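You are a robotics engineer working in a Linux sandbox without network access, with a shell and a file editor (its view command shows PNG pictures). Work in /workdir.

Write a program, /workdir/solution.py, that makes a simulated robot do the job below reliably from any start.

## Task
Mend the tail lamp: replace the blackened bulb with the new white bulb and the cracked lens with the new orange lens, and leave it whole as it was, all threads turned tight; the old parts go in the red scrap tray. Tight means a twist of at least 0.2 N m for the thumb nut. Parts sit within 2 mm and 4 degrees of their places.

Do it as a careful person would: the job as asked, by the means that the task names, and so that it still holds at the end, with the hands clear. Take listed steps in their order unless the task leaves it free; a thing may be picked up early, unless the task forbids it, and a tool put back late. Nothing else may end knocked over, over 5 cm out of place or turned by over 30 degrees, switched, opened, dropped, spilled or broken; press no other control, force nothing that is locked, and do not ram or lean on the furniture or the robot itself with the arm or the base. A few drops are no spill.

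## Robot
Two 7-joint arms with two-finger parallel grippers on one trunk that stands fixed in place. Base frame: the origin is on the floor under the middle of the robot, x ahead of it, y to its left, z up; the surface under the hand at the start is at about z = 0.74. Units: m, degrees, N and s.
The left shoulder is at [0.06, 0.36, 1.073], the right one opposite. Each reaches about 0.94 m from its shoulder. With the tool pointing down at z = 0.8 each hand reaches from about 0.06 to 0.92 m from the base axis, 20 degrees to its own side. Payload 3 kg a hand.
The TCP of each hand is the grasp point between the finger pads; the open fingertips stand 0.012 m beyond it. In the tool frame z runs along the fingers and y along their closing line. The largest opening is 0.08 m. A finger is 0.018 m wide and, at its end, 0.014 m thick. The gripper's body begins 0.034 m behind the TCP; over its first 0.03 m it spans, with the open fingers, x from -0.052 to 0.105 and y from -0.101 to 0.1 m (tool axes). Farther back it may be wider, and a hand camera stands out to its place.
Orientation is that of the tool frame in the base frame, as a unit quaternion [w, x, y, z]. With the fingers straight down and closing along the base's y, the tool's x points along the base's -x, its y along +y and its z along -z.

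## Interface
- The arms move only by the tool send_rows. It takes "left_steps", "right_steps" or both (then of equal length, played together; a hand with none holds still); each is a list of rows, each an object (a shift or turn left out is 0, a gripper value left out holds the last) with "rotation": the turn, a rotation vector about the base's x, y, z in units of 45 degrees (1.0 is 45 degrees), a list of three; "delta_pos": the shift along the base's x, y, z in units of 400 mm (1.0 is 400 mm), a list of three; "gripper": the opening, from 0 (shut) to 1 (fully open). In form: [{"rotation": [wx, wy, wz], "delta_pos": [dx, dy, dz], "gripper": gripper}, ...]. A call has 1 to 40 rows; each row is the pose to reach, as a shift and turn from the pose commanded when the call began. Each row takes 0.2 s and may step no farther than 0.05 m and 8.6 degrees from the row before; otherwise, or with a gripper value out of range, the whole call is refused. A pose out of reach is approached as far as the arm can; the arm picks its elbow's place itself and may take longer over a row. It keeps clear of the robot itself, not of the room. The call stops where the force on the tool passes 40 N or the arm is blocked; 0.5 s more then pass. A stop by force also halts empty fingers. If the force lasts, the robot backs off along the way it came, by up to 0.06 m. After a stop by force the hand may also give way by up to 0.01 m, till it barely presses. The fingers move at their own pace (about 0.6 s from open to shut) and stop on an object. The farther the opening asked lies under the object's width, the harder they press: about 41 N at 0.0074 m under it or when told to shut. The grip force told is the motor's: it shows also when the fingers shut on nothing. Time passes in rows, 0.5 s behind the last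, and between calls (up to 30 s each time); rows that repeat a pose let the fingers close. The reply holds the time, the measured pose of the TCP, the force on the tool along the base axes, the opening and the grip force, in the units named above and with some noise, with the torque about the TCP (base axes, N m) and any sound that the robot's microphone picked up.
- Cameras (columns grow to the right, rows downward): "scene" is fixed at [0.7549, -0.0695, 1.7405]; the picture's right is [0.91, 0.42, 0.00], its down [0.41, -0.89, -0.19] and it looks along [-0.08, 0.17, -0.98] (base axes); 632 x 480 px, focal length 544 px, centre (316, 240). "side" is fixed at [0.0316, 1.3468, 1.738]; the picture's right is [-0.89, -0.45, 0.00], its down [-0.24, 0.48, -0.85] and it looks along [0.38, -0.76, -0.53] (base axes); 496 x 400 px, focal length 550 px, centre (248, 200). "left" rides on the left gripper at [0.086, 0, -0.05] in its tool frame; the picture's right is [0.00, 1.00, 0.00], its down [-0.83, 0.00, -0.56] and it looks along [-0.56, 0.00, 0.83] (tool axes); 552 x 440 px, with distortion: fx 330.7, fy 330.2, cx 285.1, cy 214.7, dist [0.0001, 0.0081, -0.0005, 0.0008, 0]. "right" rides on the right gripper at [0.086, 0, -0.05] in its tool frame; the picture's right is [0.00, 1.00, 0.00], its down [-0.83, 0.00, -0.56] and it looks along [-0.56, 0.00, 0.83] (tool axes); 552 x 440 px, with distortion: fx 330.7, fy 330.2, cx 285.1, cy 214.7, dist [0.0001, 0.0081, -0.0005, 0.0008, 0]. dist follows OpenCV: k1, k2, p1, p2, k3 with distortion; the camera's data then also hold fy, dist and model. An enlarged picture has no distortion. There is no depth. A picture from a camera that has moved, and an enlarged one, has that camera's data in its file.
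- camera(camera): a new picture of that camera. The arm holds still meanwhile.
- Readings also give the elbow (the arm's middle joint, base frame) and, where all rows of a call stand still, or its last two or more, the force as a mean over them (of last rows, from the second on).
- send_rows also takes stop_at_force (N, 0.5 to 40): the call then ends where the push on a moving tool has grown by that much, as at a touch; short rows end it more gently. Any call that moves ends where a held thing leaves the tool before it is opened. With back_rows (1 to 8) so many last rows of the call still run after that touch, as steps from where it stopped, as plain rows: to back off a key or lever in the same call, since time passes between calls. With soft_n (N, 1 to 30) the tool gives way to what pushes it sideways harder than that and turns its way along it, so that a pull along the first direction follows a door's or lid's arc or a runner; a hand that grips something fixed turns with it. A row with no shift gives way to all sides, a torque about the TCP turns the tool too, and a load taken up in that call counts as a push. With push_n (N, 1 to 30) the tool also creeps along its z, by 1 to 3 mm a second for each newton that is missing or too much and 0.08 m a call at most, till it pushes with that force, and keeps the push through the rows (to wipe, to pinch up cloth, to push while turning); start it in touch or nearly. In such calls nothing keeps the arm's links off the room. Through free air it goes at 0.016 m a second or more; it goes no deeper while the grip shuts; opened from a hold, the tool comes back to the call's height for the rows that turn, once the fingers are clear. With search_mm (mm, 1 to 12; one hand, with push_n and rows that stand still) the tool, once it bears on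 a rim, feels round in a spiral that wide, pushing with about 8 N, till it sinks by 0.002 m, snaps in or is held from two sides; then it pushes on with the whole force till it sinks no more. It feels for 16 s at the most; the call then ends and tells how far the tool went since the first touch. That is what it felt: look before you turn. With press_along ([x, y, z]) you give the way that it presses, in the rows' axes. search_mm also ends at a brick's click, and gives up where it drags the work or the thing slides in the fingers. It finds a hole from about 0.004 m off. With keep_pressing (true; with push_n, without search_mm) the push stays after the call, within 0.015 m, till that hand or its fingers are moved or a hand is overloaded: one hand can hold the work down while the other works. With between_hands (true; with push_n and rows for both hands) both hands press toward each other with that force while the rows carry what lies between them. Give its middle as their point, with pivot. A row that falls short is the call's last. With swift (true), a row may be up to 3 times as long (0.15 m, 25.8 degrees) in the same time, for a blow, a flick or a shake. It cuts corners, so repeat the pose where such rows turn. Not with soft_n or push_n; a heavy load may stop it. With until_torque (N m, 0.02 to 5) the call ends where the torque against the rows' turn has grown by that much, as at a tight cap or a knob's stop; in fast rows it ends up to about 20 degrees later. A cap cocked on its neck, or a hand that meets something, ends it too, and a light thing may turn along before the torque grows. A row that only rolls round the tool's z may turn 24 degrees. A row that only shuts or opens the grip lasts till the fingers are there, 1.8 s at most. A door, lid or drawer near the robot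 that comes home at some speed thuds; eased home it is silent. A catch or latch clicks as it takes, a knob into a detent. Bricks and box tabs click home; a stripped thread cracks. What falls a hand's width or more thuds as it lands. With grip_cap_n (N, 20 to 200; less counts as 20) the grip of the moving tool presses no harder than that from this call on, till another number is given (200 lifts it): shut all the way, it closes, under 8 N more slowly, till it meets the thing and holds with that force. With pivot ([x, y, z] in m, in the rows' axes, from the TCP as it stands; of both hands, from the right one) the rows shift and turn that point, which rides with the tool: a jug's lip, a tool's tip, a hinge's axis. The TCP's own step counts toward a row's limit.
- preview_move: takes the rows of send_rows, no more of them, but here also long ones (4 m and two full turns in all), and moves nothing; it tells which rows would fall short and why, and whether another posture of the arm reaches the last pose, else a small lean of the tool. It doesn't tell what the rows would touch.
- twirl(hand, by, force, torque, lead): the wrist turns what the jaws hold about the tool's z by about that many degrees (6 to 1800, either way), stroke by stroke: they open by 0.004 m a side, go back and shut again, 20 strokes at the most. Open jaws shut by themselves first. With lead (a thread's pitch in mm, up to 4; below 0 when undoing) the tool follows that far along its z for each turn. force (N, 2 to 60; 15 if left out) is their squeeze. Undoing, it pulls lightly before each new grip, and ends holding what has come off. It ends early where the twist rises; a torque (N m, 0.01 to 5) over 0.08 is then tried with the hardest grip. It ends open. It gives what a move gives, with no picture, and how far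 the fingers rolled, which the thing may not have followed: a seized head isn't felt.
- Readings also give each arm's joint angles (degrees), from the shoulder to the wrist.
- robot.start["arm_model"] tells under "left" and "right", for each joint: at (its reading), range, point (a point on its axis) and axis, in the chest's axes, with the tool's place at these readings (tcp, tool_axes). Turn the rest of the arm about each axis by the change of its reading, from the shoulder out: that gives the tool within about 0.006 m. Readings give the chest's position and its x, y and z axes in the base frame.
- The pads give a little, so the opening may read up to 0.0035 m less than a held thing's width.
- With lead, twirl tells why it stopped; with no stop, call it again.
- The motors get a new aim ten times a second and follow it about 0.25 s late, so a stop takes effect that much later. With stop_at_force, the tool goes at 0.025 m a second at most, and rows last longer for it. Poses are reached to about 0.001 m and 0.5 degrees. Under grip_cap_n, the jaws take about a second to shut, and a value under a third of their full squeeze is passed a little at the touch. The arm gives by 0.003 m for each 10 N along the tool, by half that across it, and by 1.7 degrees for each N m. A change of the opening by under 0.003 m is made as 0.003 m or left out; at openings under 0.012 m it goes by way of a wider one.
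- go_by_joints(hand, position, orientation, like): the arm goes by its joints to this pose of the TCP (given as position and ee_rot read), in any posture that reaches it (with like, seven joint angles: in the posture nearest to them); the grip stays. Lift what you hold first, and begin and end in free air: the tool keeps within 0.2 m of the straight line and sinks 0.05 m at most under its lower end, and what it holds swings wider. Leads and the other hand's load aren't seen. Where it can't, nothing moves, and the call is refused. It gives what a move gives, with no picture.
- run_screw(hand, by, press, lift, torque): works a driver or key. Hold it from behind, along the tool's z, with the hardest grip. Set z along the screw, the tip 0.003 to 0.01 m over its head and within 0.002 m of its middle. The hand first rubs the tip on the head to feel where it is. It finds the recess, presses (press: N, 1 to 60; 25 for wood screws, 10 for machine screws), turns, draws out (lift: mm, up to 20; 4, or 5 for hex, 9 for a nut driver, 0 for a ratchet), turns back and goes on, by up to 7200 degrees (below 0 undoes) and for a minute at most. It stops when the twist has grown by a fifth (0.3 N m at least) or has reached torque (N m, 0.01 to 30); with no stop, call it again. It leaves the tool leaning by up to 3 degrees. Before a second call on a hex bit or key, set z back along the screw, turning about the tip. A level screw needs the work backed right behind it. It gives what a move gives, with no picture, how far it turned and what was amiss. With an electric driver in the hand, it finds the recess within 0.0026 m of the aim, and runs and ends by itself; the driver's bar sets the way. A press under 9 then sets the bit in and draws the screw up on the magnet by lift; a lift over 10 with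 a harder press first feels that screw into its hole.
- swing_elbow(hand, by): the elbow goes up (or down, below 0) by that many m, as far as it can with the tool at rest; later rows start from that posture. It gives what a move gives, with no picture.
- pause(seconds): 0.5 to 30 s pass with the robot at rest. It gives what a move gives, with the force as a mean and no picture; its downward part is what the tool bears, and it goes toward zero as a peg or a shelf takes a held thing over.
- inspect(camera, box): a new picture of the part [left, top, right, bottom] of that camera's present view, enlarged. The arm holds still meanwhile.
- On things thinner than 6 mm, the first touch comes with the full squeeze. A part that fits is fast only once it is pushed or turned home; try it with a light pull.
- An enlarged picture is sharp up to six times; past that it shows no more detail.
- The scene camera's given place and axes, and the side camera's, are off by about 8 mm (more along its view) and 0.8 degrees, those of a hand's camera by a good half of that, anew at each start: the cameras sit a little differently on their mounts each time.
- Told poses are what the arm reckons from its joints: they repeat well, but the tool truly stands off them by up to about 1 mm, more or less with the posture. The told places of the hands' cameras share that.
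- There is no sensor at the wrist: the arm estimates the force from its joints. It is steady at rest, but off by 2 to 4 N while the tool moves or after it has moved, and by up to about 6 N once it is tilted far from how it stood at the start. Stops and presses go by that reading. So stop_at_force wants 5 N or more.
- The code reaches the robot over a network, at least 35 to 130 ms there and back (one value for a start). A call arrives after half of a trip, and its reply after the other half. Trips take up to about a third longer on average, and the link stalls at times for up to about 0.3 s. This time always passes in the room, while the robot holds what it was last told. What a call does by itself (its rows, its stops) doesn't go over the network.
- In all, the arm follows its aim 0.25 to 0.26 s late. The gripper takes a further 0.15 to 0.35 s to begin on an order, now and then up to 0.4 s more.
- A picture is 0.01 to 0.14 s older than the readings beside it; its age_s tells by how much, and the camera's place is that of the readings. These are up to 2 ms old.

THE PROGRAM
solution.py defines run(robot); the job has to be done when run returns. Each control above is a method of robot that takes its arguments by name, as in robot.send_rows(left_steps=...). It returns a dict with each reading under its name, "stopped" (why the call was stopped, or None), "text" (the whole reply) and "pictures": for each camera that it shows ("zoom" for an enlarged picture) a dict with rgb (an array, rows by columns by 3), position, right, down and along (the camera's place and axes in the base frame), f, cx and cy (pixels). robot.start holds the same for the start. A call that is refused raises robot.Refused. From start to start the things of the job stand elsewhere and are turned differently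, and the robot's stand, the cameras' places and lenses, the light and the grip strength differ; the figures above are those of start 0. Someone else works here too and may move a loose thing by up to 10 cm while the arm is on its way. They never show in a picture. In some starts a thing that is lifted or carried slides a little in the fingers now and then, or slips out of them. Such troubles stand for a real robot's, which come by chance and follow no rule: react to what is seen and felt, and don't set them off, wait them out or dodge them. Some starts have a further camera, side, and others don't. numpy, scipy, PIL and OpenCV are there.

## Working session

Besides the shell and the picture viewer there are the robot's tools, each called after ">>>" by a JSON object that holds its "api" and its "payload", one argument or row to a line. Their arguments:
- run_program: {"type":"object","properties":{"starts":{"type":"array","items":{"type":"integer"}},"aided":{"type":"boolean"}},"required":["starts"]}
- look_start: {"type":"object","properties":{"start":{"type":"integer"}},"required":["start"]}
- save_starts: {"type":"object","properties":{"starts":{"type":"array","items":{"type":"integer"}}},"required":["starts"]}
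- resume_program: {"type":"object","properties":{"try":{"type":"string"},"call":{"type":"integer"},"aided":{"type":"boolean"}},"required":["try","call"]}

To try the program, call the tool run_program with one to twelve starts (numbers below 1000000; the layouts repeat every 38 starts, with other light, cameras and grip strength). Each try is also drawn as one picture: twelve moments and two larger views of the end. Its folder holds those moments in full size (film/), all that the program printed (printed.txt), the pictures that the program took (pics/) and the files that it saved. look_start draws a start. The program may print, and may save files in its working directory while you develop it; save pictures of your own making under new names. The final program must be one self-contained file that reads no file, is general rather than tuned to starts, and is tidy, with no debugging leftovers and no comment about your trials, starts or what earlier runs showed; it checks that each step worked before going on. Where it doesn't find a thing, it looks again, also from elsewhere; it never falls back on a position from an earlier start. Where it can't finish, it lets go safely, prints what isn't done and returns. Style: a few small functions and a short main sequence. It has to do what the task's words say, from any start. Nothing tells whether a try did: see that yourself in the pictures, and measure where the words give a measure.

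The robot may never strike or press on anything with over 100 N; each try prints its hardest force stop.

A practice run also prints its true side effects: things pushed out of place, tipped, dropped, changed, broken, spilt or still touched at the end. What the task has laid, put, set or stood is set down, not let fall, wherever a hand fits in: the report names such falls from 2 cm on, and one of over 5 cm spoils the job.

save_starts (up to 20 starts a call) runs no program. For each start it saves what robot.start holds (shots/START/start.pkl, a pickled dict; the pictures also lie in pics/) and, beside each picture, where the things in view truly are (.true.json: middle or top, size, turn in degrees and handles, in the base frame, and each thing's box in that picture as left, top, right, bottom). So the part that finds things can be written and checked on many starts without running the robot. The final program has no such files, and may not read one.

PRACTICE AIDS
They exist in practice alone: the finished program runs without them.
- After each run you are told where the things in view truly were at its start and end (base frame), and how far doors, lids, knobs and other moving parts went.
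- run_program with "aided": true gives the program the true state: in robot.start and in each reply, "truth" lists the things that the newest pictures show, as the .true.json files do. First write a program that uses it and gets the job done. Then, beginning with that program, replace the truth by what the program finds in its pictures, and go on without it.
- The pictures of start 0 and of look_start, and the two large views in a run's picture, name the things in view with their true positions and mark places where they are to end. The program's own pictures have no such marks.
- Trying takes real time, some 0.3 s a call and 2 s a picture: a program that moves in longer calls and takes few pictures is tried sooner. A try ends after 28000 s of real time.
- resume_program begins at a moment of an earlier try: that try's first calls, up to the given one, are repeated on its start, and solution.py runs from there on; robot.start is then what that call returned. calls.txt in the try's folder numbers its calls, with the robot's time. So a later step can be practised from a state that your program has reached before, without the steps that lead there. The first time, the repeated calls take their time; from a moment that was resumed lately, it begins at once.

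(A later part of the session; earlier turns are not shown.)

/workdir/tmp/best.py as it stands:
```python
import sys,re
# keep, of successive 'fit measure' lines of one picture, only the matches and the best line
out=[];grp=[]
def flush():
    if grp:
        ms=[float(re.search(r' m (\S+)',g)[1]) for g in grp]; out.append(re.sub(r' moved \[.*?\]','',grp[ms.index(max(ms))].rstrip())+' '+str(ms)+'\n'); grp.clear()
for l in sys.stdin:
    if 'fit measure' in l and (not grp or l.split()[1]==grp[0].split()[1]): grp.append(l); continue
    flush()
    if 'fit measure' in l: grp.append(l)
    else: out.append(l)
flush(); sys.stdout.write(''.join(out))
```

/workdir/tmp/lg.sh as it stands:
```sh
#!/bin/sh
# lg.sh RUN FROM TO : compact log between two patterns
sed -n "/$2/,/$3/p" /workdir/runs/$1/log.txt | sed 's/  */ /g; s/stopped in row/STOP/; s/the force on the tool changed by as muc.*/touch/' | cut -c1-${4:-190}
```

```bash
cd /workdir && tmp/lg.sh 040_start23 "=====.*unscrew" clear_hands 200 | python3 tmp/best.py | sed -n 18,75p
```

```text
 248.3 plan set_down [0.5698 0.3104 0.7544] -425.4 0.0
 252.1 #106 l go<set_down [0.5701 0.3103 0.7631] [-65.3 0. ] F [-0.7, -0.2, -0.1] Tz -0.15 w 0.0233 j3 17 
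 254.2 #107 l shift<touch_down<set_down [0.5702 0.3106 0.7539] [-65.3 -0. ] F [1.0, 0.1, 0.6] Tz -0.03 w 0.0233 j3 16 STOP 8 (left hand): touch
 255.4 #108 l grip<let_go<set_down [0.5702 0.3106 0.7539] [-65.3 -0. ] F [1.3, 0.1, 0.3] Tz -0.02 w 0.0392 j3 16 
 256.4 #109 l shift<back_off<set_down [0.5697 0.3107 0.7988] [-65.3 -0. ] F [-0.9, -0.3, -0.3] Tz -0.1 w 0.0392 j3 21 
===== 256.4 #109 unscrew ['thumb nut']
 258.6 #111 fit track lamp [0.6334 0.1168 0.74 ] [-425.2 0. 0. ] m 0.80 moved [-1.3 -0.2 0. ] ('ERR', [-0.6, -1.2], 0.766, -65.0, 0) 
 258.6 plan reach_for [0.6778 0.0206 0.7925] -425.2 0.0
 260.6 #113 fit track lamp [0.6334 0.1165 0.74 ] [-425.1 0. 0. ] m 0.81 moved [ 0. -0.3 0. ] ('ERR', [-0.6, -1.5], 0.766, -65.0, 0) 
 265.4 #116 l go<lower [0.6786 0.0202 0.7949] [-65.3 -0.1] F [0.7, 0.2, 0.6] Tz -0.16 w 0.0414 j3 22 
 267.4 #118 l grip<unscrew<attempt [0.6781 0.0206 0.7931] [-64.8 -0.1] F [0.2, 0.6, 0.5] Tz -0.11 w 0.0326 j3 22 
 283.5 #122 l strokes<unscrew<attempt [0.6781 0.02 0.7928] [-105.4 -0.5] F [0.0, -2.2, 1.4] Tz -0.09 w 0.0318 j3 29 
 296.1 #123 l strokes<unscrew<attempt [0.6775 0.0203 0.7947] [-105.5 -0.3] F [-0.4, 0.4, 0.8] Tz -0.13 w 0.0318 j3 29 
 308.9 #124 l strokes<unscrew<attempt [0.6776 0.0202 0.7948] [-105.8 -0.4] F [-0.7, -0.2, -1.4] Tz -0.15 w 0.0326 j3 30 
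 321.6 #125 l strokes<unscrew<attempt [0.6777 0.0202 0.7964] [-105.1 -0.3] F [-0.9, -1.2, 1.1] Tz -0.14 w 0.0326 j3 31 
 335.0 #126 l strokes<unscrew<attempt [0.6776 0.02 0.7963] [-105.1 -0.4] F [0.3, 0.0, 1.3] Tz -0.12 w 0.0326 j3 30 
 347.0 #127 l strokes<unscrew<attempt [0.6784 0.0201 0.7978] [-105.4 -0.4] F [-0.7, 0.0, 0.9] Tz -0.29 w 0.0326 j3 31 
 359.7 #128 l strokes<unscrew<attempt [0.6785 0.0204 0.7988] [-105.5 -0.5] F [0.8, 0.2, 0.5] Tz -0.14 w 0.0326 j3 32 
 372.7 #129 l strokes<unscrew<attempt [0.6782 0.0199 0.7987] [-105.5 -0.4] F [-0.6, -0.3, 1.2] Tz -0.08 w 0.0326 j3 31 
 377.8 #133 l grip<clasp<take [0.6783 0.0206 0.7985] [-65.6 -0.1] F [-0.6, 0.8, 1.0] Tz -0.15 w 0.0233 j3 26 
 379.2 #134 l shift<lifts_freely<unscrew [0.6783 0.0206 0.8024] [-65.6 -0. ] F [0.6, 0.3, 0.9] Tz -0.15 w 0.0233 j3 26 
 381.4 #135 l shift<lifts_freely<unscrew [0.6781 0.0208 0.8222] [-65.6 -0. ] F [-0.8, -0.8, -0.4] Tz -0.23 w 0.0233 j3 27 
 381.4 plan set_down [ 0.5549 -0.1099 0.7545] -425.1 0.0
 382.9 #136 l travel<set_down [ 0.6324 -0.027 0.8284] [-64.9 -0.2] F [0.4, 0.1, 0.0] Tz -0.21 w 0.0063 j3 27 STOP 4 (left hand): the held thing left the tool; the comman 
Trying to undo a thumb nut: the thumb nut slipped out of the fingers
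 383.7 #137 r grip<let_go<free_hands [ 0.3997 -0.4201 1.04 ] [0.2 0.1] F [-0.4, 0.1, 2.4] Tz 0.09 w 0.0799 j3 -5 
 384.7 #138 l grip<let_go<free_hands [ 0.6325 -0.0272 0.8283] [-65.1 -0.2] F [0.1, 0.3, -0.2] Tz -0.22 w 0.0159 j3 27 
 385.7 #139 l shift<back_off<free_hands [ 0.6328 -0.0273 0.8735] [-65.1 -0.2] F [-0.4, 0.8, -1.0] Tz -0.25 w 0.0159 j3 29 
SEARCHED thumb nut (np.float64(0.94), array([ 0.6616, 0.0055, 0.7786, -425.134 , 0.1247, -0.4625])) seat [0.678 0.0203 0.778 ] true [0.662, 0.006, 0.786] -43.0 0
 391.2 plan reach_for [0.6616 0.0055 0.7931] -425.1 0.0
 398.6 #148 l go<lower [0.6622 0.006 0.8046] [-65.3 0.1] F [-0.2, -2.1, -0.6] Tz -0.16 w 0.0414 j3 25 STOP 5 (left hand): touch
Trying to undo a thumb nut: the hand met something on its way to the thumb nut
 399.4 #149 r grip<let_go<free_hands [ 0.3997 -0.4201 1.04 ] [0.2 0.1] F [-1.1, 1.1, 1.7] Tz 0.08 w 0.0799 j3 -5 
 400.6 #150 l grip<let_go<free_hands [0.6618 0.0052 0.8046] [-65.3 0.2] F [0.9, -0.2, -0.4] Tz -0.15 w 0.0573 j3 25 
 401.6 #151 l shift<back_off<free_hands [0.6617 0.0059 0.8496] [-65.3 0.1] F [0.1, -0.3, -0.4] Tz -0.07 w 0.0573 j3 27 
SEARCHED thumb nut (np.float64(0.9108247422680412), array([ 0.6615, 0.0051, 0.7788, -425.134 , -0.4342, 0.5239])) seat [0.678 0.0203 0.778 ] true [0.662, 0.006, 0.786] -43.0 0
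 407.1 plan reach_for [0.6615 0.0051 0.7933] -425.1 0.0
 414.4 #160 l go<lower [0.6619 0.0043 0.8046] [-65.2 0.1] F [0.3, 1.2, 1.0] Tz -0.15 w 0.044 j3 25 STOP 5 (left hand): touch
Trying to undo a thumb nut: the hand met something on its way to the thumb nut
 415.2 #161 r grip<let_go<free_hands [ 0.3996 -0.4201 1.0401] [0.2 0.1] F [0.2, 0.1, 1.5] Tz 0.08 w 0.0799 j3 -5 
 416.4 #162 l grip<let_go<free_hands [0.6623 0.0053 0.8047] [-65.1 0.2] F [-0.6, 0.0, 1.5] Tz -0.12 w 0.0599 j3 25 
 417.4 #163 l shift<back_off<free_hands [0.6613 0.0053 0.8494] [-65.3 0.2] F [0.3, -0.6, -1.7] Tz -0.26 w 0.0599 j3 27 
SEARCHED thumb nut (np.float64(0.924742268041237), array([ 0.6614, 0.0053, 0.779 , -425.134 , -0.5846, 0.0211])) seat [0.678 0.0203 0.778 ] true [0.662, 0.006, 0.786] -43.0 0
 423.0 plan reach_for [0.6614 0.0053 0.7935] -425.1 0.0
 430.3 #172 l go<lower [0.6612 0.0043 0.8048] [-65.3 0. ] F [1.1, -0.1, 0.6] Tz -0.09 w 0.044 j3 25 STOP 5 (left hand): touch
Trying to undo a thumb nut: the hand met something on its way to the thumb nut
 431.1 #173 r grip<let_go<free_hands [ 0.3996 -0.4201 1.0401] [0.2 0.1] F [0.7, 0.0, 1.4] Tz 0.06 w 0.0799 j3 -5 
 432.3 #174 l grip<let_go<free_hands [0.6614 0.0047 0.8045] [-65.3 -0.4] F [-0.9, 0.2, 0.9] Tz -0.09 w 0.0599 j3 25 
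 433.3 #175 l shift<back_off<free_hands [0.6608 0.0054 0.8488] [-65.3 -0.4] F [-0.4, -1.2, 0.6] Tz -0.21 w 0.0599 j3 27 
SEARCHED thumb nut (np.float64(0.9236842105263157), array([ 0.6611, 0.0054, 0.779 , -425.134 , -0.4358, 0.611 ])) seat [0.678 0.0203 0.778 ] true [0.662, 0.006, 0.786] -43.0 0
 438.9 plan reach_for [0.6611 0.0054 0.7935] -425.1 0.0
 444.0 #181 l go<lower [0.6618 0.0056 0.8047] [-65. -0.4] F [0.1, 0.3, 0.2] Tz -0.16 w 0.044 j3 25 STOP 5 (left hand): touch
Trying to undo a thumb nut: the hand met something on its way to the thumb nut
 444.8 #182 r grip<let_go<free_hands [ 0.3997 -0.4201 1.0401] [0.2 0.1] F [0.0, -0.9, 1.5] Tz 0.05 w 0.0799 j3 -5 
 445.8 #183 l grip<let_go<free_hands [0.6615 0.0059 0.8047] [-65.1 -0.4] F [-0.7, 0.4, 0.1] Tz -0.25 w 0.0599 j3 25 
 446.8 #184 l shift<back_off<free_hands [0.6612 0.0063 0.8493] [-65. -0.1] F [0.1, 0.1, -0.2] Tz -0.24 w 0.0599 j3 26 
SEARCHED thumb nut (np.float64(0.9104166666666667), array([ 0.6616, 0.005 , 0.7784, -425.134 , -0.6351, 0.0366])) seat [0.678 0.0203 0.778 ] true [0.662, 0.006, 0.786] -43.0 0
 452.3 plan reach_for [0.6616 0.005 0.7929] -425.1 0.0
```

```bash
cd /workdir && tmp/lg.sh 040_start26 "=====.*take_off" "=====.*scrap" 200 | python3 tmp/best.py | head -50
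```

```text
===== 346.1 #111 take_off_bezel []
 348.7 #113 fit track lamp [ 0.6637 -0.0601 0.74 ] [-473.7 0. 0. ] m 0.86 moved [ 0.9 -0.8 0. ] ('ERR', [1.7, -1.1], 0.766, -114.0, 0) 
 348.7 plan reach_for [ 0.6637 -0.0601 0.7818] -473.7 0.0
 350.4 #115 fit track lamp [ 0.6635 -0.0602 0.74 ] [-473.5 0. 0. ] m 0.85 moved [-0.2 -0.1 0. ] ('ERR', [1.5, -1.2], 0.766, -114.0, 0) 
 355.7 #119 l go<lower [ 0.663 -0.06 0.7831] [-113.5 -0.1] F [-0.8, 1.1, 1.3] Tz -0.07 w 0.0739 j3 35 
 358.3 #121 l grip<clasp<take [ 0.6635 -0.0603 0.7822] [-113.4 0.4] F [-1.3, 1.8, 2.9] Tz -0.09 w 0.0566 j3 35 
 360.6 #122 l shift<pick<take_off_bezel [ 0.6638 -0.0599 0.8018] [-113.4 0.4] F [-3.3, 3.6, -4.7] Tz -0.09 w 0.0566 j3 36 STOP 6 (left hand): touch
Trying to take off the bezel: the bezel doesn't come off
 361.5 #123 r grip<let_go<free_hands [ 0.4 -0.4199 1.0402] [ 0. -0.1] F [-2.3, -0.4, 0.5] Tz -0.26 w 0.08 j3 -5 
 362.7 #124 l grip<let_go<free_hands [ 0.6638 -0.06 0.8018] [-113.4 0.4] F [-2.6, 1.5, -2.2] Tz -0.11 w 0.0728 j3 36 
 363.7 #125 l shift<back_off<free_hands [ 0.6629 -0.0599 0.8459] [-113.5 0.5] F [-2.0, 2.6, 0.4] Tz -0.08 w 0.0728 j3 37 
 365.2 #127 fit track lamp [ 0.6647 -0.0603 0.74 ] [-473.8 0. 0. ] m 0.82 moved [ 1.2 -0.1 0. ] ('ERR', [1.7, -1.3], 0.766, -114.0, 0) 
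 365.2 plan reach_for [ 0.6647 -0.0603 0.7818] -473.8 0.0
 366.8 #129 fit track lamp [ 0.664 -0.0609 0.74 ] [-473.7 0. 0. ] m 0.68 moved [-0.7 -0.6 0. ] ('ERR', [1.0, -1.9], 0.766, -114.0, 0) 
 370.8 #131 l go<lower [ 0.6639 -0.0612 0.7841] [-113.5 0. ] F [0.7, 3.4, 2.5] Tz 0.05 w 0.0747 j3 35 
 373.4 #133 l grip<clasp<take [ 0.664 -0.0608 0.7815] [-114. -0.] F [-0.7, 0.3, 1.9] Tz 0.08 w 0.0566 j3 35 
 375.5 #134 l shift<pick<take_off_bezel [ 0.664 -0.0607 0.8 ] [-114. -0.1] F [-1.0, 1.5, -2.7] Tz -0.04 w 0.0566 j3 35 STOP 6 (left hand): touch
Trying to take off the bezel: the bezel doesn't come off
 376.3 #135 r grip<let_go<free_hands [ 0.4 -0.42 1.0402] [ 0. -0.1] F [0.7, 0.4, 1.0] Tz -0.32 w 0.08 j3 -5 
 377.6 #136 l grip<let_go<free_hands [ 0.664 -0.0607 0.8 ] [-114. -0.] F [-0.9, 2.0, -1.2] Tz -0.05 w 0.0728 j3 35 
 378.6 #137 l shift<back_off<free_hands [ 0.6643 -0.0602 0.8442] [-113.7 0.1] F [-3.4, 0.6, -0.3] Tz -0.05 w 0.0728 j3 37 
 380.2 #139 fit track lamp [ 0.6648 -0.0607 0.74 ] [-473.9 0. 0. ] m 0.80 moved [0.8 0.2 0. ] ('ERR', [1.8, -0.7], 0.766, -114.0, 0) 
 380.2 plan reach_for [ 0.6648 -0.0607 0.7818] -473.9 0.0
 381.9 #141 fit track lamp [ 0.6642 -0.0606 0.74 ] [-473.9 0. 0. ] m 0.79 moved [-0.6 0. 0. ] ('ERR', [1.2, -0.6], 0.766, -114.0, 0) 
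 387.2 #145 l go<lower [ 0.6646 -0.0609 0.7844] [-114.2 -0. ] F [-1.1, -0.9, 1.9] Tz 0.09 w 0.0747 j3 34 
 389.3 #147 l grip<clasp<take [ 0.6641 -0.0604 0.7819] [-113.7 -0.1] F [0.3, -0.2, 1.0] Tz 0.02 w 0.0566 j3 34 
 391.1 #148 l shift<pick<take_off_bezel [ 0.664 -0.0607 0.8015] [-113.7 -0.1] F [0.0, 1.7, -3.3] Tz -0.1 w 0.0566 j3 35 
 392.0 #149 l shift<pick<take_off_bezel [ 0.6645 -0.0602 0.8258] [-113.7 -0.1] F [-3.2, 0.5, -0.9] Tz -0.03 w 0.0566 j3 36 
 392.0 plan set_down [0.57 0.1152 0.7539] -448.9 0.0
 396.5 #151 l go<set_down [0.5698 0.115 0.7622] [-89. 0.4] F [-0.8, -0.2, -1.3] Tz -0.06 w 0.0566 j3 29 
 398.5 #152 l shift<touch_down<set_down [0.5696 0.1145 0.7535] [-89. -0.] F [-2.0, 2.5, -0.2] Tz -0.05 w 0.0566 j3 28 STOP 7 (left hand): touch
 399.6 #153 l grip<let_go<set_down [0.5697 0.1145 0.7536] [-89. -0.] F [-2.4, 2.6, 2.4] Tz -0.04 w 0.0728 j3 28 
 400.6 #154 l shift<back_off<set_down [0.5706 0.1148 0.799 ] [-88.9 0.1] F [-0.5, 0.7, -0.5] Tz -0.02 w 0.0728 j3 33 
===== 400.6 #154 scrap ['cracked lens']
```

```bash
cd /workdir && tmp/lg.sh 040_start26 "=====.*fit_bulb" "=====.*fit_bezel" 180 | python3 tmp/best.py | grep -v "press<\|free_hands" | head -90
```

```text
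===== 523.8 #231 fit_bulb []
 532.2 #235 fit track lamp [ 0.6658 -0.0606 0.74 ] [-474.1 0. 0. ] m 0.93 moved [ 2.2 -1.8 0. ] ('ERR', [1.8, -0.6], 0.766, -114.0, 0) 
 532.2 plan reach_for [0.5056 0.0452 0.759 ] 125.4 25.0
 536.6 #237 fit measure new bulb [0.5055 0.0448 0.753 ] [125.1 0. 0. ] m 0.93 ('ERR', [6.5, -9.2], 0.751, 67.0, 80) [0.26, 0.93]
 543.4 #241 l go<lower [0.505 0.0446 0.7621] [-234.9 24.7] F [-1.6, 1.0, 2.4] Tz 0.04 w 0.0418 j3 42 
 546.0 #243 l grip<clasp<take [0.5052 0.0446 0.7585] [-235.1 25.1] F [-1.0, -1.2, 1.4] Tz 0.04 w 0.0238 j3 42 
 546.9 #244 l shift<pick<fetch [0.505 0.0452 0.7833] [-235.1 25.1] F [-1.0, -3.3, 0.4] Tz -0.12 w 0.0238 j3 44 
 546.9 plan set_down [ 0.4852 -0.0064 0.772 ] -15 -55.0
 557.1 #247 l go<set_down [ 0.485 -0.0059 0.7805] [-14.9 -54.8] F [-3.0, -1.6, 1.8] Tz -0.13 w 0.0238 j3 12 
 558.8 #248 l shift<touch_down<set_down [ 0.4857 -0.0061 0.7745] [-14.9 -54.8] F [-2.4, -1.5, 1.9] Tz -0.06 w 0.0238 j3 12 STOP 5 (left hand): touch
 560.1 #249 l grip<let_go<set_down [ 0.4857 -0.0061 0.7745] [-14.9 -54.8] F [-2.5, -1.4, 1.6] Tz -0.05 w 0.0397 j3 12 
 561.1 #250 l shift<back_off<set_down [ 0.4996 -0.0094 0.8114] [-14.8 -54.8] F [-3.1, 0.2, -1.5] Tz -0.11 w 0.0397 j3 12 
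 561.1 plan reach_for [ 0.4805 -0.0047 0.777 ] -474.1 0
 565.1 #252 fit measure new bulb [ 0.4812 -0.0063 0.771 ] [0. 0. 0.] m 0.93 ('ERR', [1.2, -1.3], 0.762, -29.0, 0) [0.93, 0.4]
 570.7 #256 l go<lower [ 0.481 -0.0067 0.7779] [-113.7 -0. ] F [-1.0, 0.3, -0.5] Tz 0.13 w 0.0428 j3 23 
 573.2 #258 l grip<clasp<take [ 0.4812 -0.0055 0.7772] [-114.2 -0. ] F [-1.0, -1.6, -0.6] Tz 0.12 w 0.0239 j3 23 
 574.0 #259 l shift<pick<fetch [ 0.4807 -0.0063 0.8017] [-114.2 -0. ] F [-0.6, -0.2, -1.8] Tz -0.03 w 0.0239 j3 26 
 576.5 held new bulb true offset [-0.7 -0.8 16.1] hang [-0.7 0. 6.2] yaw -30.0 -114 tilt 0
 576.5 #261 fit check_hold new bulb [ 0.6927 -0.0031 0.8468] [-114.2 0.5 -0.2] m 0.86 moved [ 1. 0.2 -0.1] ('ERR', [1.7, -0.1], 0.837, -30.0, 0) 
 576.5 #261 fit track lamp [ 0.6655 -0.0605 0.74 ] [-474.1 0. 0. ] m 0.91 moved [-0.3 0.1 0. ] ('ERR', [1.5, -0.5], 0.766, -114.0, 0) 
 582.9 #266 l go<offer [ 0.6903 -0.0041 0.8043] [-113.7 -0.1] F [-0.6, 2.6, 1.6] Tz 0.0 w 0.0239 j3 23 
 587.2 #270 l shift<touch_down<offer [ 0.6903 -0.0036 0.797 ] [-114.2 0. ] F [-2.7, 1.4, 0.4] Tz 0.01 w 0.0239 j3 22 STOP 6 (left hand): touch
 592.5 #275 l shift<touch_down<fit_bulb [ 0.69 -0.0024 0.7938] [-114.2 0.1] F [-3.3, -1.7, 1.2] Tz -0.04 w 0.0239 j3 22 STOP 7 (left hand): touch
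 597.4 #280 l shift<touch_down<fit_bulb [ 0.689 -0.0057 0.799 ] [-113.7 0. ] F [-2.3, 0.4, 2.5] Tz -0.08 w 0.0239 j3 22 STOP 5 (left hand): touch
 601.4 #284 l shift<touch_down<fit_bulb [ 0.6923 -0.0048 0.7992] [-114.2 -0.1] F [-2.1, 2.0, 3.0] Tz -0.1 w 0.0239 j3 22 STOP 5 (left hand): touch
 606.4 #289 l shift<touch_down<fit_bulb [ 0.6888 -0.003 0.7978] [-113.7 -0.1] F [-0.2, 1.0, -0.1] Tz -0.08 w 0.0239 j3 22 STOP 5 (left hand): touch
Trying to fit the new bulb: the new bulb doesn't find its socket
 609.0 plan set_down [ 0.5392 -0.0799 0.7773] -474.1 0
 613.4 #293 l go<set_down [ 0.5389 -0.0801 0.7855] [-114. -0.2] F [-3.6, -1.0, 1.3] Tz -0.1 w 0.0239 j3 23 
 615.5 #294 l shift<touch_down<set_down [ 0.5396 -0.0805 0.7772] [-114. -0.2] F [-2.5, 0.4, 2.5] Tz -0.02 w 0.0239 j3 23 STOP 7 (left hand): touch
 616.5 #295 l grip<let_go<set_down [ 0.5391 -0.0803 0.7772] [-114. -0.2] F [-2.4, 1.7, 1.4] Tz -0.05 w 0.0401 j3 23 
 617.5 #296 l shift<back_off<set_down [ 0.5391 -0.0799 0.8221] [-114. -0.2] F [-1.7, 2.9, 1.0] Tz -0.09 w 0.0401 j3 25 
 619.8 #298 fit track lamp [ 0.6657 -0.0603 0.74 ] [-474.1 0. 0. ] m 0.93 moved [0.2 0.2 0. ] ('ERR', [1.7, -0.3], 0.766, -114.0, 0) 
 619.8 plan reach_for [ 0.5404 -0.0806 0.777 ] -434.1 0
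 622.2 #300 fit measure new bulb [ 0.5402 -0.0816 0.771 ] [0. 0. 0.] m 0.98 ('ERR', [1.2, -1.6], 0.762, -30.0, 0) [0.98, 0.36]
 627.5 #304 l go<lower [ 0.5404 -0.0823 0.7789] [-74. 0.1] F [-1.6, 0.1, 2.3] Tz -0.06 w 0.042 j3 16 
 630.2 #306 l grip<clasp<take [ 0.5401 -0.0815 0.7774] [-74.4 -0.1] F [-0.1, 0.8, -0.2] Tz -0.13 w 0.0236 j3 17 
 631.0 #307 l shift<pick<fetch [ 0.5392 -0.0816 0.8016] [-74.4 -0.1] F [-1.8, -1.6, 0.8] Tz -0.21 w 0.0236 j3 18 
 633.2 held new bulb true offset [ 1.7 0.2 15.2] hang [-0.1 0. 6.4] yaw -69.0 -114 tilt 0
 633.2 #309 fit check_hold new bulb [ 0.6938 -0.0025 0.8479] [-114. 0.7 -0.9] m 0.98 moved [1.8 1.1 1.1] ('ERR', [0.8, -0.5], 0.838, -69.0, 0) 
 633.2 #309 fit track lamp [ 0.6653 -0.0607 0.74 ] [-474.1 0. 0. ] m 0.89 moved [-0.4 -0.4 0. ] ('ERR', [1.3, -0.7], 0.766, -114.0, 0) 
 637.1 #311 l go<offer [ 0.688 -0.0058 0.8035] [-114.1 0.5] F [-1.5, 1.3, 1.5] Tz -0.11 w 0.0236 j3 23 
 641.7 #314 l shift<touch_down<offer [ 0.6888 -0.0046 0.7846] [-114.1 -0.2] F [1.1, 1.0, 3.1] Tz -0.09 w 0.0236 j3 21 STOP 11 (left hand): touch
 649.8 #322 l shift<fit_bulb<attempt [ 0.6893 -0.0048 0.7834] [-114. -0.2] F [-0.4, 4.4, 6.2] Tz -0.1 w 0.0236 j3 21 
 651.9 #323 l grip<let_go<release [ 0.6892 -0.0048 0.7834] [-114.1 -0.1] F [-1.4, 1.1, 1.7] Tz -0.13 w 0.0395 j3 21 
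 652.9 #324 l shift<back_off<release [ 0.6881 -0.0048 0.8243] [-114.1 -0.1] F [-0.4, 1.3, 0.3] Tz -0.14 w 0.0395 j3 23 
===== 652.9 #324 fit_lens []
 654.6 #326 fit track lamp [ 0.6658 -0.0608 0.74 ] [-474.1 0. 0. ] m 0.94 moved [ 0.4 -0.1 0. ] ('ERR', [1.8, -0.8], 0.766, -114.0, 0) 
 654.6 plan reach_for [0.6011 0.2937 0.765 ] -474.1 0
 657.9 #328 fit measure new lens [0.6016 0.2936 0.74 ] [0. 0. 0.] m 0.87 ('ERR', [1.6, -0.4], 0.76, -90.0, 0) [0.87]
 661.9 #331 l go<lower [0.6008 0.293 0.7848] [-114.2 -0.1] F [-0.2, -0.1, 1.0] Tz -0.18 w 0.0616 j3 19 STOP 4 (left hand): touch
Trying to fit the new lens: the hand met something on its way to the new lens
 668.0 #336 fit track lamp [ 0.6657 -0.0605 0.74 ] [-474.1 0. 0. ] m 0.95 moved [-0. 0.4 0. ] ('ERR', [1.7, -0.5], 0.766, -114.0, 0) 
 668.0 plan reach_for [0.6016 0.2936 0.765 ] -474.1 0
 671.3 #338 fit measure new lens [0.6015 0.2938 0.74 ] [0. 0. 0.] m 0.87 ('ERR', [1.5, -0.2], 0.76, -90.0, 0) [0.87]
 674.0 #339 l go<lower [0.6021 0.294 0.767 ] [-114.4 -0.2] F [-1.6, 0.3, 0.5] Tz -0.08 w 0.0606 j3 17 
 677.1 #341 l grip<clasp<take [0.6009 0.2942 0.7646] [-113.9 0.3] F [-2.6, 0.6, 0.2] Tz -0.08 w 0.0441 j3 18 
 677.9 #342 l shift<pick<fetch [0.6009 0.2948 0.7897] [-113.8 0.3] F [-2.6, 1.1, -0.6] Tz -0.09 w 0.0441 j3 20 
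 681.0 held new lens true offset [-0.7 -0.3 4.6] hang [-0. 0. 24.6] yaw -90.0 -114 tilt 0
 681.0 #344 fit check_hold new lens [ 0.6923 -0.0056 0.8151] [-114.2 0.4 -0. ] m 0.95 moved [ 0.7 -1. -0.9] ('ERR', [1.3, -0.6], 0.836, -90.0, 0) 
 681.0 #344 fit track lamp [ 0.6655 -0.0607 0.74 ] [-474.2 0. 0. ] m 0.84 moved [-0.2 -0.3 0. ] ('ERR', [1.5, -0.7], 0.766, -114.0, 0) 
 684.7 #346 l go<offer [ 0.6906 -0.0031 0.7986] [-114.3 -0.2] F [-2.2, 1.3, 2.1] Tz 0.03 w 0.0441 j3 21 
 686.5 #347 l shift<touch_down<offer [ 0.6907 -0.0032 0.7924] [-114.2 -0.2] F [-1.9, 1.9, 3.9] Tz 0.02 w 0.0441 j3 21 STOP 6 (left hand): touch
 690.7 #348 l feel_in<fit_lens<attempt [ 0.6891 -0.0031 0.7868] [-114.2 0.8] F [-0.7, -1.1, 1.1] Tz 0.02 w 0.0441 j3 21 STOP 3 (left hand): it sank and bears again, or is held from
 691.9 #349 l grip<let_go<release [ 0.6891 -0.0031 0.7867] [-114.2 0.8] F [-0.8, -1.2, 0.8] Tz 0.01 w 0.06 j3 21 
 693.0 #350 l shift<back_off<release [ 0.6888 -0.003 0.8312] [-114.2 0.8] F [-2.6, 1.0, -1.3] Tz -0.12 w 0.06 j3 23 
 696.2 #351 l grip<feel_seated<fit_lens [ 0.689 -0.0028 0.8315] [-114.2 0.8] F [-3.5, 0.5, -0.9] Tz -0.12 w 0.0 j3 23 
 701.4 #355 l shift<touch_down<feel_seated [ 0.6909 -0.0046 0.8152] [-114.2 -0.1] F [-1.5, 2.5, 2.6] Tz 0.01 w 0.0 j3 22 STOP 10 (left hand): touch
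 702.4 #356 l shift<feel_seated<fit_lens [ 0.6905 -0.0048 0.8449] [-114.2 -0.1] F [-2.1, 0.6, -0.1] Tz -0.1 w 0.0 j3 22 
===== 702.4 #356 fit_bezel []
```

```bash
cd /workdir && tmp/lg.sh 040_start26 "=====.*screw_on" "=====.*put_lamp" 180 | python3 tmp/best.py | grep -v "press<\|free_hands\|grip<" | head -70
```

```text
===== 728.3 #377 screw_on ['thumb nut']
 729.8 #379 fit track lamp [ 0.6655 -0.0606 0.74 ] [-474.1 0. 0. ] m 0.84 moved [0.3 0.3 0. ] ('ERR', [1.5, -0.6], 0.766, -114.0, 0) 
 729.8 plan reach_for [0.66 0.1449 0.7545] -464.1 0
 732.0 #381 fit measure thumb nut [0.6607 0.1445 0.74 ] [0. 0. 0.] m 0.94 ('ERR', [1.7, -0.5], 0.747, -104.0, 0) [0.94, 0.42, 0.37, 0.51]
 737.0 #384 l go<lower [0.66 0.1445 0.7568] [-104.5 -0.2] F [-0.5, 0.0, 2.0] Tz 0.09 w 0.0416 j3 17 
 741.1 #387 l shift<pick<fetch [0.6612 0.1453 0.779 ] [-104. 0.3] F [0.2, 2.1, 0.8] Tz -0.1 w 0.0251 j3 19 
 743.0 held thumb nut true offset [-0.4 -0.2 6.9] hang [-0. -0. 14.6] yaw -114.0 -114 tilt 1
 743.0 #389 fit check_hold thumb nut [0.7094 0.0346 0.8221] [-114.1 -1.2 0.4] m 0.84 moved [ 1. -1.7 -0.2] ('ERR', [1.4, -1.4], 0.83, -114.0, 1) 
 743.0 #389 fit track lamp [ 0.665 -0.0611 0.74 ] [-474.1 0. 0. ] m 0.71 moved [-0.5 -0.5 0. ] ('ERR', [1.0, -1.1], 0.766, -114.0, 0) 
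 748.4 #394 l go<offer [0.7067 0.0373 0.812 ] [-114.1 -0.1] F [-2.1, 0.8, 2.3] Tz 0.0 w 0.0251 j3 21 
 751.7 #397 l shift<touch_down<offer [0.7073 0.0371 0.806 ] [-114.1 -0.1] F [-1.2, 1.0, 0.5] Tz -0.04 w 0.0251 j3 21 STOP 5 (left hand): touch
 769.3 #398 l feel_in<screw_on<attempt [0.7046 0.038 0.7971] [-114.5 -0.2] F [-2.3, -0.5, 7.2] Tz 0.1 w 0.0251 j3 21 ['the left tool went since the first touch: [-0.0026, 0.0009, -
 787.7 #403 l strokes<screw_on<attempt [0.705 0.0384 0.7975] [-74.2 0. ] F [-0.5, 2.5, -1.3] Tz -0.14 w 0.0319 j3 13 
 800.3 #404 l strokes<screw_on<attempt [0.7044 0.0381 0.7974] [-74.3 0.1] F [-1.1, -0.6, 0.5] Tz -0.08 w 0.0319 j3 13 
 813.9 #405 l strokes<screw_on<attempt [0.7048 0.0382 0.7959] [-73.9 -0. ] F [-0.9, 0.9, 0.6] Tz -0.06 w 0.0319 j3 14 
 826.8 #406 l strokes<screw_on<attempt [0.7049 0.0383 0.7947] [-74.3 0.3] F [-1.1, 1.1, -0.8] Tz 0.03 w 0.0319 j3 13 
 839.6 #407 l strokes<screw_on<attempt [0.7051 0.0381 0.7942] [-73.9 -0.2] F [-3.4, 0.9, -0.5] Tz -0.13 w 0.0319 j3 14 
 852.6 #408 l strokes<screw_on<attempt [0.7046 0.0382 0.793 ] [-73.9 0.1] F [-0.3, -0.8, 1.5] Tz -0.04 w 0.0319 j3 14 
 860.6 #413 l tighten<<genexpr><screw_on [0.7049 0.0383 0.7921] [-154. -0.4] F [-2.0, 0.0, 2.0] Tz -0.06 w 0.0247 j3 28 
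 871.7 #419 l tighten<<genexpr><screw_on [0.7039 0.0377 0.7921] [-154.2 -0.1] F [-4.5, 1.5, 0.2] Tz -0.06 w 0.0232 j3 28 
 882.8 #425 l tighten<<genexpr><screw_on [0.7054 0.0382 0.7921] [-153.7 0.1] F [-1.4, 1.9, 1.7] Tz -0.05 w 0.0241 j3 28 
 893.5 #431 l tighten<<genexpr><screw_on [0.7046 0.0382 0.7924] [-153.9 -0.1] F [-1.1, -1.7, -2.0] Tz 0.04 w 0.0247 j3 28 
 905.1 #437 l tighten<<genexpr><screw_on [0.7046 0.0383 0.792 ] [-153.5 -0.4] F [-1.0, -0.1, -1.0] Tz 0.11 w 0.0232 j3 27 
 913.5 #443 l tighten<<genexpr><screw_on [0.7043 0.0377 0.7927] [-78.6 -0.2] F [-1.4, 2.3, -0.6] Tz 0.08 w 0.0238 j3 16 STOP 3 (left hand): the torque grew by the amount asked; the
 917.6 #447 l tighten<<genexpr><screw_on [0.7042 0.0379 0.7924] [-76.4 -0.1] F [-2.9, 0.3, 0.8] Tz -0.12 w 0.0232 j3 16 STOP 2 (left hand): the torque grew by the amount asked; the
 923.6 #452 l shift<back_off<screw_on [0.7044 0.0383 0.8375] [-114.4 0.2] F [-1.5, 0.4, -1.3] Tz -0.1 w 0.0321 j3 24 
 931.4 #458 l shift<touch_down<feel_seated [0.708 0.0358 0.8086] [-113.8 0.4] F [-2.2, 2.5, 3.5] Tz 0.1 w 0.0 j3 23 STOP 9 (left hand): touch
 932.4 #459 l shift<feel_seated<screw_on [0.7087 0.0365 0.8383] [-113.8 0.4] F [-1.7, 0.0, -0.7] Tz -0.05 w 0.0 j3 23 
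Trying to screw a thumb nut tight: the thumb nut doesn't sit in its place
 937.6 #464 fit track lamp [ 0.6635 -0.0599 0.74 ] [-473.3 0. 0. ] m 0.77 moved [-1.5 1.2 0. ] ('ERR', [1.5, -0.9], 0.766, -113.0, 0) 
 937.6 plan reach_for [0.7055 0.0375 0.7925] -473.3 0.0
 939.2 #466 fit track lamp [ 0.6629 -0.0601 0.74 ] [-473.4 0. 0. ] m 0.79 moved [-0.6 -0.2 0. ] ('ERR', [0.9, -1.1], 0.766, -113.0, 0) 
 944.7 #470 l go<lower [0.7053 0.0377 0.794 ] [-113.3 -0.1] F [-1.4, 3.6, 2.9] Tz 0.0 w 0.042 j3 21 
 962.5 #476 l strokes<unscrew<screw_on [0.7049 0.0367 0.7939] [-153.5 -0.7] F [-1.0, 2.8, 0.6] Tz -0.02 w 0.0321 j3 28 
 975.5 #477 l strokes<unscrew<screw_on [0.705 0.0366 0.7945] [-153.7 -0.6] F [-1.3, 0.2, 0.7] Tz 0.0 w 0.0325 j3 28 
 988.0 #478 l strokes<unscrew<screw_on [0.7055 0.0368 0.7958] [-153.7 -0.3] F [-1.5, 0.1, 0.7] Tz -0.03 w 0.0319 j3 28 
1000.6 #479 l strokes<unscrew<screw_on [0.7053 0.0365 0.7963] [-153.7 -0.6] F [-2.3, 2.1, 2.1] Tz -0.02 w 0.0319 j3 28 
1013.2 #480 l strokes<unscrew<screw_on [0.7049 0.0367 0.7971] [-153.5 -0.5] F [-1.5, 1.0, 2.5] Tz -0.13 w 0.0319 j3 29 
1025.6 #481 l strokes<unscrew<screw_on [0.7051 0.0366 0.7981] [-153.7 -0.3] F [-0.5, 1.0, -0.8] Tz 0.0 w 0.0319 j3 29 
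1038.8 #482 l strokes<unscrew<screw_on [0.7047 0.0362 0.7984] [-154. -0.7] F [-0.4, 0.8, 0.6] Tz 0.07 w 0.0319 j3 30 
1051.6 #483 l strokes<unscrew<screw_on [0.7055 0.0372 0.7999] [-153.8 -0.2] F [-3.4, 1.5, 0.0] Tz 0.01 w 0.0319 j3 30 
1057.1 #487 l shift<lifts_freely<unscrew [0.7057 0.0366 0.8019] [-113.1 -0.1] F [-1.4, 1.8, 1.1] Tz -0.1 w 0.0249 j3 23 
1059.3 #488 l shift<lifts_freely<unscrew [0.7052 0.0367 0.8225] [-113.1 -0.1] F [-3.1, -0.6, -2.5] Tz -0.14 w 0.0249 j3 24 
1059.3 plan set_down [0.66 0.1449 0.754 ] -448.4 0.0
1063.5 #490 l go<set_down [0.6607 0.1457 0.7619] [-88.1 0. ] F [-2.5, 1.3, -0.1] Tz 0.09 w 0.0249 j3 17 
1065.4 #491 l shift<touch_down<set_down [0.6601 0.1457 0.7539] [-88.1 -0.1] F [-0.7, 0.3, 2.0] Tz 0.06 w 0.0249 j3 17 STOP 6 (left hand): touch
1067.6 #493 l shift<back_off<set_down [0.6598 0.1455 0.798 ] [-88.1 -0. ] F [-2.0, 2.0, 1.2] Tz -0.01 w 0.0409 j3 19 
1069.9 #495 fit track lamp [ 0.664 -0.0613 0.74 ] [-473.6 0. 0. ] m 0.82 moved [ 1.1 -1.2 0. ] ('ERR', [2.0, -1.3], 0.766, -114.0, 0) 
1069.9 plan reach_for [0.6602 0.1458 0.7545] -463.6 0
1072.1 #497 fit measure thumb nut [0.6615 0.145 0.74 ] [0. 0. 0.] m 0.92 ('ERR', [1.5, -1.0], 0.747, 136.0, 0) [0.92, 0.34, 0.39, 0.48]
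1077.9 #501 l go<lower [0.6618 0.1449 0.757 ] [-103.5 0.3] F [-2.9, -1.8, 1.2] Tz 0.02 w 0.042 j3 20 
1081.9 #504 l shift<pick<fetch [0.6612 0.1456 0.7788] [-103.4 -0.3] F [-3.0, -0.4, -0.5] Tz -0.02 w 0.0241 j3 20 
1083.7 held thumb nut true offset [-0. -0.7 6.8] hang [-0.6 0. 14.4] yaw 126.0 -114 tilt 0
1083.7 #506 fit check_hold thumb nut [0.7074 0.0351 0.8212] [-113.9 -1.5 0.7] m 0.82 moved [ 1. -1.1 -0.2] ('ERR', [1.4, -1.9], 0.829, 126.0, 0) 
1083.7 #506 fit track lamp [ 0.6639 -0.0614 0.74 ] [-473.6 0. 0. ] m 0.66 moved [-0.1 -0.1 0. ] ('ERR', [1.9, -1.4], 0.766, -114.0, 0) 
1087.2 #509 l go<offer [0.7059 0.0376 0.8116] [-113.5 0.2] F [-2.7, 0.3, 1.2] Tz 0.05 w 0.0241 j3 23 
1090.2 #511 l shift<touch_down<offer [0.7053 0.0378 0.7988] [-113.4 -0.4] F [-2.5, 3.7, -2.2] Tz 0.03 w 0.0234 j3 22 STOP 8 (left hand): touch
1108.3 #516 l strokes<screw_on<attempt [0.705 0.0379 0.798 ] [-73.4 0.1] F [-2.6, 2.1, -1.2] Tz -0.02 w 0.0319 j3 16 
1120.7 #517 l strokes<screw_on<attempt [0.7053 0.038 0.7969] [-73.3 0.3] F [-2.6, 0.7, 0.5] Tz 0.04 w 0.0317 j3 15 
1132.6 #518 l strokes<screw_on<attempt [0.7052 0.0386 0.796 ] [-73.1 0.2] F [-1.5, 0.7, -1.9] Tz 0.02 w 0.0325 j3 16 
1144.4 #519 l strokes<screw_on<attempt [0.7054 0.038 0.7947] [-73.2 0. ] F [-0.2, 0.9, -1.7] Tz -0.03 w 0.0319 j3 16 
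1157.6 #520 l strokes<screw_on<attempt [0.7052 0.0376 0.794 ] [-73.6 -0.1] F [-2.3, 0.6, -0.1] Tz -0.11 w 0.0319 j3 17 
1170.3 #521 l strokes<screw_on<attempt [0.7056 0.0377 0.793 ] [-73.4 -0. ] F [-0.8, 0.8, 0.2] Tz -0.05 w 0.0317 j3 17 
1177.9 #526 l tighten<<genexpr><screw_on [0.705 0.0376 0.7921] [-153.8 0.1] F [-4.0, 1.0, 0.5] Tz -0.04 w 0.0232 j3 30 
1189.0 #532 l tighten<<genexpr><screw_on [0.7055 0.0381 0.7925] [-153.7 -0.1] F [-2.0, 2.8, 3.7] Tz -0.01 w 0.0239 j3 30 
1199.1 #537 l tighten<<genexpr><screw_on [0.7051 0.0382 0.7931] [-153.5 -0. ] F [1.0, -1.5, 1.5] Tz -0.09 w 0.0247 j3 30 
1209.9 #543 l tighten<<genexpr><screw_on [0.7052 0.0378 0.792 ] [-153.8 -0.1] F [-2.5, 2.4, 1.8] Tz -0.02 w 0.0245 j3 31 
1221.3 #549 l tighten<<genexpr><screw_on [0.7041 0.0376 0.7922] [-153.7 -0.1] F [-4.1, 2.9, 2.5] Tz 0.07 w 0.0232 j3 30 
1234.2 #555 l tighten<<genexpr><screw_on [0.7064 0.0386 0.7915] [-148. -0.1] F [-1.3, 1.1, 1.4] Tz -0.06 w 0.0238 j3 30 STOP 16 (left hand): the torque grew by the amount asked; th
1242.5 #560 l tighten<<genexpr><screw_on [0.705 0.0376 0.7926] [-98.4 -0.4] F [-4.2, 0.0, 1.3] Tz -0.21 w 0.0232 j3 21 STOP 7 (left hand): the torque grew by the amount asked; the 
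```

```bash
cd /workdir && tmp/lg.sh 040_start24 "=====.*fit_bulb" "=====.*fit_lens" 180 | python3 tmp/best.py | grep "held\|check_hold\|track\|offer\|fit_bulb\|Trying" | head -40; grep -h "STOP\|stopped in" runs/040_start*/log.txt | grep "offer" | grep "w 0.02[34]" | awk '{print}' | wc -l; for s in 0 1 3 4 7 32 33 34 37; do tmp/lg.sh 040_start$s "=====.*fit_bulb" "=====.*fit_lens" 150 | grep "touch_down<offer\|touch_down<fit_bulb\|snap" | sed "s/^/$s /"; done
```

```text
===== 491.2 #200 fit_bulb []
 501.4 #205 fit track lamp [ 0.6849 -0.0302 0.74 ] [-473.2 0. 0. ] m 0.94 moved [ 0. -1.3 0. ] ('ERR', [0.9, -1.2], 0.766, -113.0, 0) 
 562.4 held new bulb true offset [ 1.6 -0.2 14.5] hang [-0.3 0. 6.3] yaw -151.0 -113 tilt 0
 562.4 #246 fit check_hold new bulb [0.7107 0.0264 0.8462] [-113.3 0.4 -0.2] m 0.89 moved [1.2 0.1 1. ] ('ERR', [0.7, -1.6], 0.837, -151.0, 0) 
 562.4 #246 fit track lamp [ 0.6849 -0.0306 0.74 ] [-473.2 0. 0. ] m 0.91 moved [ 0. -0.4 0. ] ('ERR', [0.9, -1.6], 0.766, -113.0, 0) 
 568.9 #251 l go<offer [0.7088 0.0259 0.8035] [-113.3 0.1] F [-2.6, 0.5, -2.1] Tz -0.05 w 0.0239 j3 21 
 573.1 #255 l shift<touch_down<offer [0.7084 0.0266 0.7968] [-113.3 -0.2] F [-1.8, 1.1, -1.5] Tz 0.14 w 0.0239 j3 21 STOP 6 (left hand): touch
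 577.9 #260 l shift<touch_down<fit_bulb [0.7083 0.028 0.7971] [-113.2 0.1] F [-1.7, 0.4, -2.8] Tz 0.08 w 0.0239 j3 21 STOP 6 (left hand): touch
 582.8 #265 l shift<touch_down<fit_bulb [0.7072 0.025 0.7984] [-113.3 0.2] F [-0.6, 0.4, -1.9] Tz -0.03 w 0.0239 j3 21 STOP 6 (left hand): touch
 586.8 #269 l shift<touch_down<fit_bulb [0.7108 0.0254 0.7989] [-113.3 0. ] F [-0.7, 1.0, -2.1] Tz 0.21 w 0.0239 j3 21 STOP 5 (left hand): touch
 591.8 #274 l shift<touch_down<fit_bulb [0.7065 0.027 0.7983] [-113.4 -0.2] F [-0.3, 1.3, -1.4] Tz 0.02 w 0.0239 j3 21 STOP 5 (left hand): touch
Trying to fit the new bulb: the new bulb doesn't find its socket
 603.4 #283 fit track lamp [ 0.685 -0.0303 0.74 ] [-473.2 0. 0. ] m 0.93 moved [0.1 0.3 0. ] ('ERR', [1.0, -1.3], 0.766, -113.0, 0) 
 615.9 held new bulb true offset [ 1.3 -0.7 14.9] hang [-0.5 -0. 5.4] yaw -151.0 -113 tilt 2
 615.9 #294 fit check_hold new bulb [0.7098 0.0274 0.8478] [-113.1 1.5 1.5] m 0.91 moved [0.8 0.3 0.3] ('ERR', [0.8, -1.6], 0.838, -151.0, 2) 
 615.9 #294 fit track lamp [ 0.6848 -0.0303 0.74 ] [-473.2 0. 0. ] m 0.89 moved [-0.2 -0.1 0. ] ('ERR', [0.8, -1.3], 0.766, -113.0, 0) 
 622.0 #299 l go<offer [0.7095 0.0256 0.8029] [-113.1 -0.3] F [-1.0, 0.8, 0.3] Tz 0.07 w 0.0239 j3 21 
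 627.5 #303 l shift<touch_down<offer [0.7089 0.0267 0.7841] [-113.1 -0.2] F [-2.5, -0.1, 0.4] Tz 0.02 w 0.0239 j3 20 STOP 12 (left hand): touch
 628.5 #304 l shift<press<fit_bulb [0.709 0.0266 0.784 ] [-113.3 -0.2] F [-2.6, 0.0, 2.4] Tz 0.01 w 0.0239 j3 20 
 629.5 #305 l shift<press<fit_bulb [0.7091 0.0264 0.7838] [-113.1 -0.2] F [-4.1, 0.7, 6.1] Tz 0.01 w 0.0239 j3 20 
 630.5 #306 l shift<press<fit_bulb [0.7092 0.0264 0.7838] [-113.1 -0.2] F [-5.5, 1.5, 8.1] Tz 0.02 w 0.0239 j3 20 
 631.5 #307 l shift<press<fit_bulb [0.7092 0.0263 0.7836] [-113.1 -0.2] F [-7.4, 2.4, 11.5] Tz 0.02 w 0.0239 j3 20 
 632.5 #308 l shift<press<fit_bulb [0.7092 0.0263 0.7836] [-113.1 -0.2] F [-8.2, 2.9, 13.5] Tz 0.03 w 0.0239 j3 20 
 633.5 #309 l shift<press<fit_bulb [0.7092 0.0262 0.7834] [-113.1 -0.2] F [-9.0, 3.4, 15.1] Tz 0.03 w 0.0239 j3 20 
 634.4 #310 l shift<press<fit_bulb [0.7089 0.0264 0.7824] [-113.2 -0.2] F [-11.3, 5.2, 18.3] Tz 0.07 w 0.0239 j3 20 ['heard: snap']
 635.2 #311 l shift<fit_bulb<attempt [0.7089 0.0264 0.7824] [-113.1 -0.2] F [-3.8, 1.0, 4.8] Tz 0.08 w 0.0239 j3 20 
32
0  858.5 #410 l shift<touch_down<offer [0.625 0.1358 0.7967] [-65.8 -0.1] F [-0.8, 0.4, 1.9] Tz -0.12 w 0.0237 j3 8 STOP 4 (left hand): touch
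0  863.5 #414 l shift<touch_down<fit_bulb [0.6241 0.1372 0.7847] [-65.8 -0. ] F [0.4, -1.7, 2.3] Tz -0.05 w 0.0237 j3 7 STOP 11 (left hand): touch
0  870.3 #421 l shift<press<fit_bulb [0.625 0.1371 0.7828] [-65.8 0.1] F [-4.6, -0.4, 19.0] Tz 0.0 w 0.0237 j3 7 ['heard: snap']
1  861.6 #408 l shift<touch_down<offer [0.6286 0.1516 0.7845] [-106.6 0.3] F [-1.7, 0.7, -1.5] Tz 0.21 w 0.0235 j3 18 STOP 12 (left hand): touch
1  868.5 #415 l shift<press<fit_bulb [0.6288 0.1516 0.7829] [-106.7 0.2] F [-6.6, 2.8, 17.8] Tz 0.19 w 0.0235 j3 18 ['heard: snap']
3  899.9 #437 l shift<touch_down<offer [0.5906 0.179 0.7841] [-113.8 0.3] F [-0.6, -0.2, 0.5] Tz -0.11 w 0.0238 j3 -6 STOP 11 (left hand): touch
3  905.6 #443 l shift<press<fit_bulb [0.5913 0.1788 0.7822] [-113.7 0.2] F [-6.1, 4.3, 16.2] Tz -0.12 w 0.0238 j3 -6 ['heard: snap']
4  832.1 #392 l shift<touch_down<offer [0.5262 0.1479 0.7845] [-81.5 0.1] F [-0.9, -0.2, 2.5] Tz -0.08 w 0.024 j3 12 STOP 13 (left hand): touch
4  837.5 #397 l shift<press<fit_bulb [0.5265 0.1476 0.7827] [-81.4 -0.1] F [-6.1, -0.5, 14.9] Tz -0.08 w 0.0238 j3 12 ['heard: snap']
7  549.4 #254 l shift<touch_down<offer [0.5543 0.2158 0.7842] [-114.5 0.1] F [1.0, 0.0, 1.5] Tz 0.01 w 0.0241 j3 19 STOP 13 (left hand): touch
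7  555.2 #260 l shift<press<fit_bulb [0.5543 0.2163 0.7828] [-114.5 -0. ] F [-7.2, 2.6, 21.8] Tz 0.06 w 0.0241 j3 19 ['heard: snap']
32  525.2 #235 l shift<touch_down<offer [0.5925 0.1172 0.785 ] [-76.9 -0.1] F [-0.8, -1.1, 1.6] Tz -0.06 w 0.0238 j3 12 STOP 12 (left hand): touch
32  531.8 #242 l shift<press<fit_bulb [0.5926 0.1171 0.7837] [-77.1 -0.1] F [-7.8, -0.6, 21.9] Tz 0.0 w 0.0238 j3 13 ['heard: snap']
33  562.4 #257 l shift<touch_down<offer [0.6077 0.1607 0.7992] [-105.3 -0.2] F [-0.3, 0.8, 0.8] Tz 0.06 w 0.0236 j3 51 STOP 3 (left hand): touch
33  567.6 #262 l shift<touch_down<fit_bulb [0.6083 0.1628 0.7886] [-105.4 0.3] F [-0.3, 1.2, -0.7] Tz -0.04 w 0.0236 j3 50 STOP 8 (left hand): touch
33  575.4 #270 l shift<press<fit_bulb [0.6081 0.1632 0.7835] [-105.3 0.3] F [-3.7, 4.8, 15.4] Tz 0.03 w 0.0236 j3 49 ['heard: snap']
34  564.7 #246 l shift<touch_down<offer [0.5538 0.2186 0.7986] [-65.8 -0.1] F [-1.5, 1.1, -0.2] Tz -0.07 w 0.024 j3 -9 STOP 6 (left hand): touch
34  571.0 #251 l shift<touch_down<fit_bulb [0.5534 0.2207 0.7844] [-65.4 0.2] F [-2.2, 0.7, 1.1] Tz -0.02 w 0.024 j3 -8 STOP 12 (left hand): touch
34  577.0 #257 l shift<press<fit_bulb [0.5531 0.2205 0.7826] [-65.4 0.2] F [-10.0, 2.9, 18.6] Tz -0.04 w 0.024 j3 -8 ['heard: snap']
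37  514.6 #226 l shift<touch_down<offer [0.6531 0.1015 0.7846] [-75.5 -0.1] F [0.0, 1.1, 1.5] Tz 0.09 w 0.0236 j3 14 STOP 13 (left hand): touch
37  522.2 #234 l shift<press<fit_bulb [0.6534 0.1019 0.7832] [-75.5 0.1] F [-8.7, 5.4, 23.7] Tz 0.07 w 0.0236 j3 14 ['heard: snap']
```

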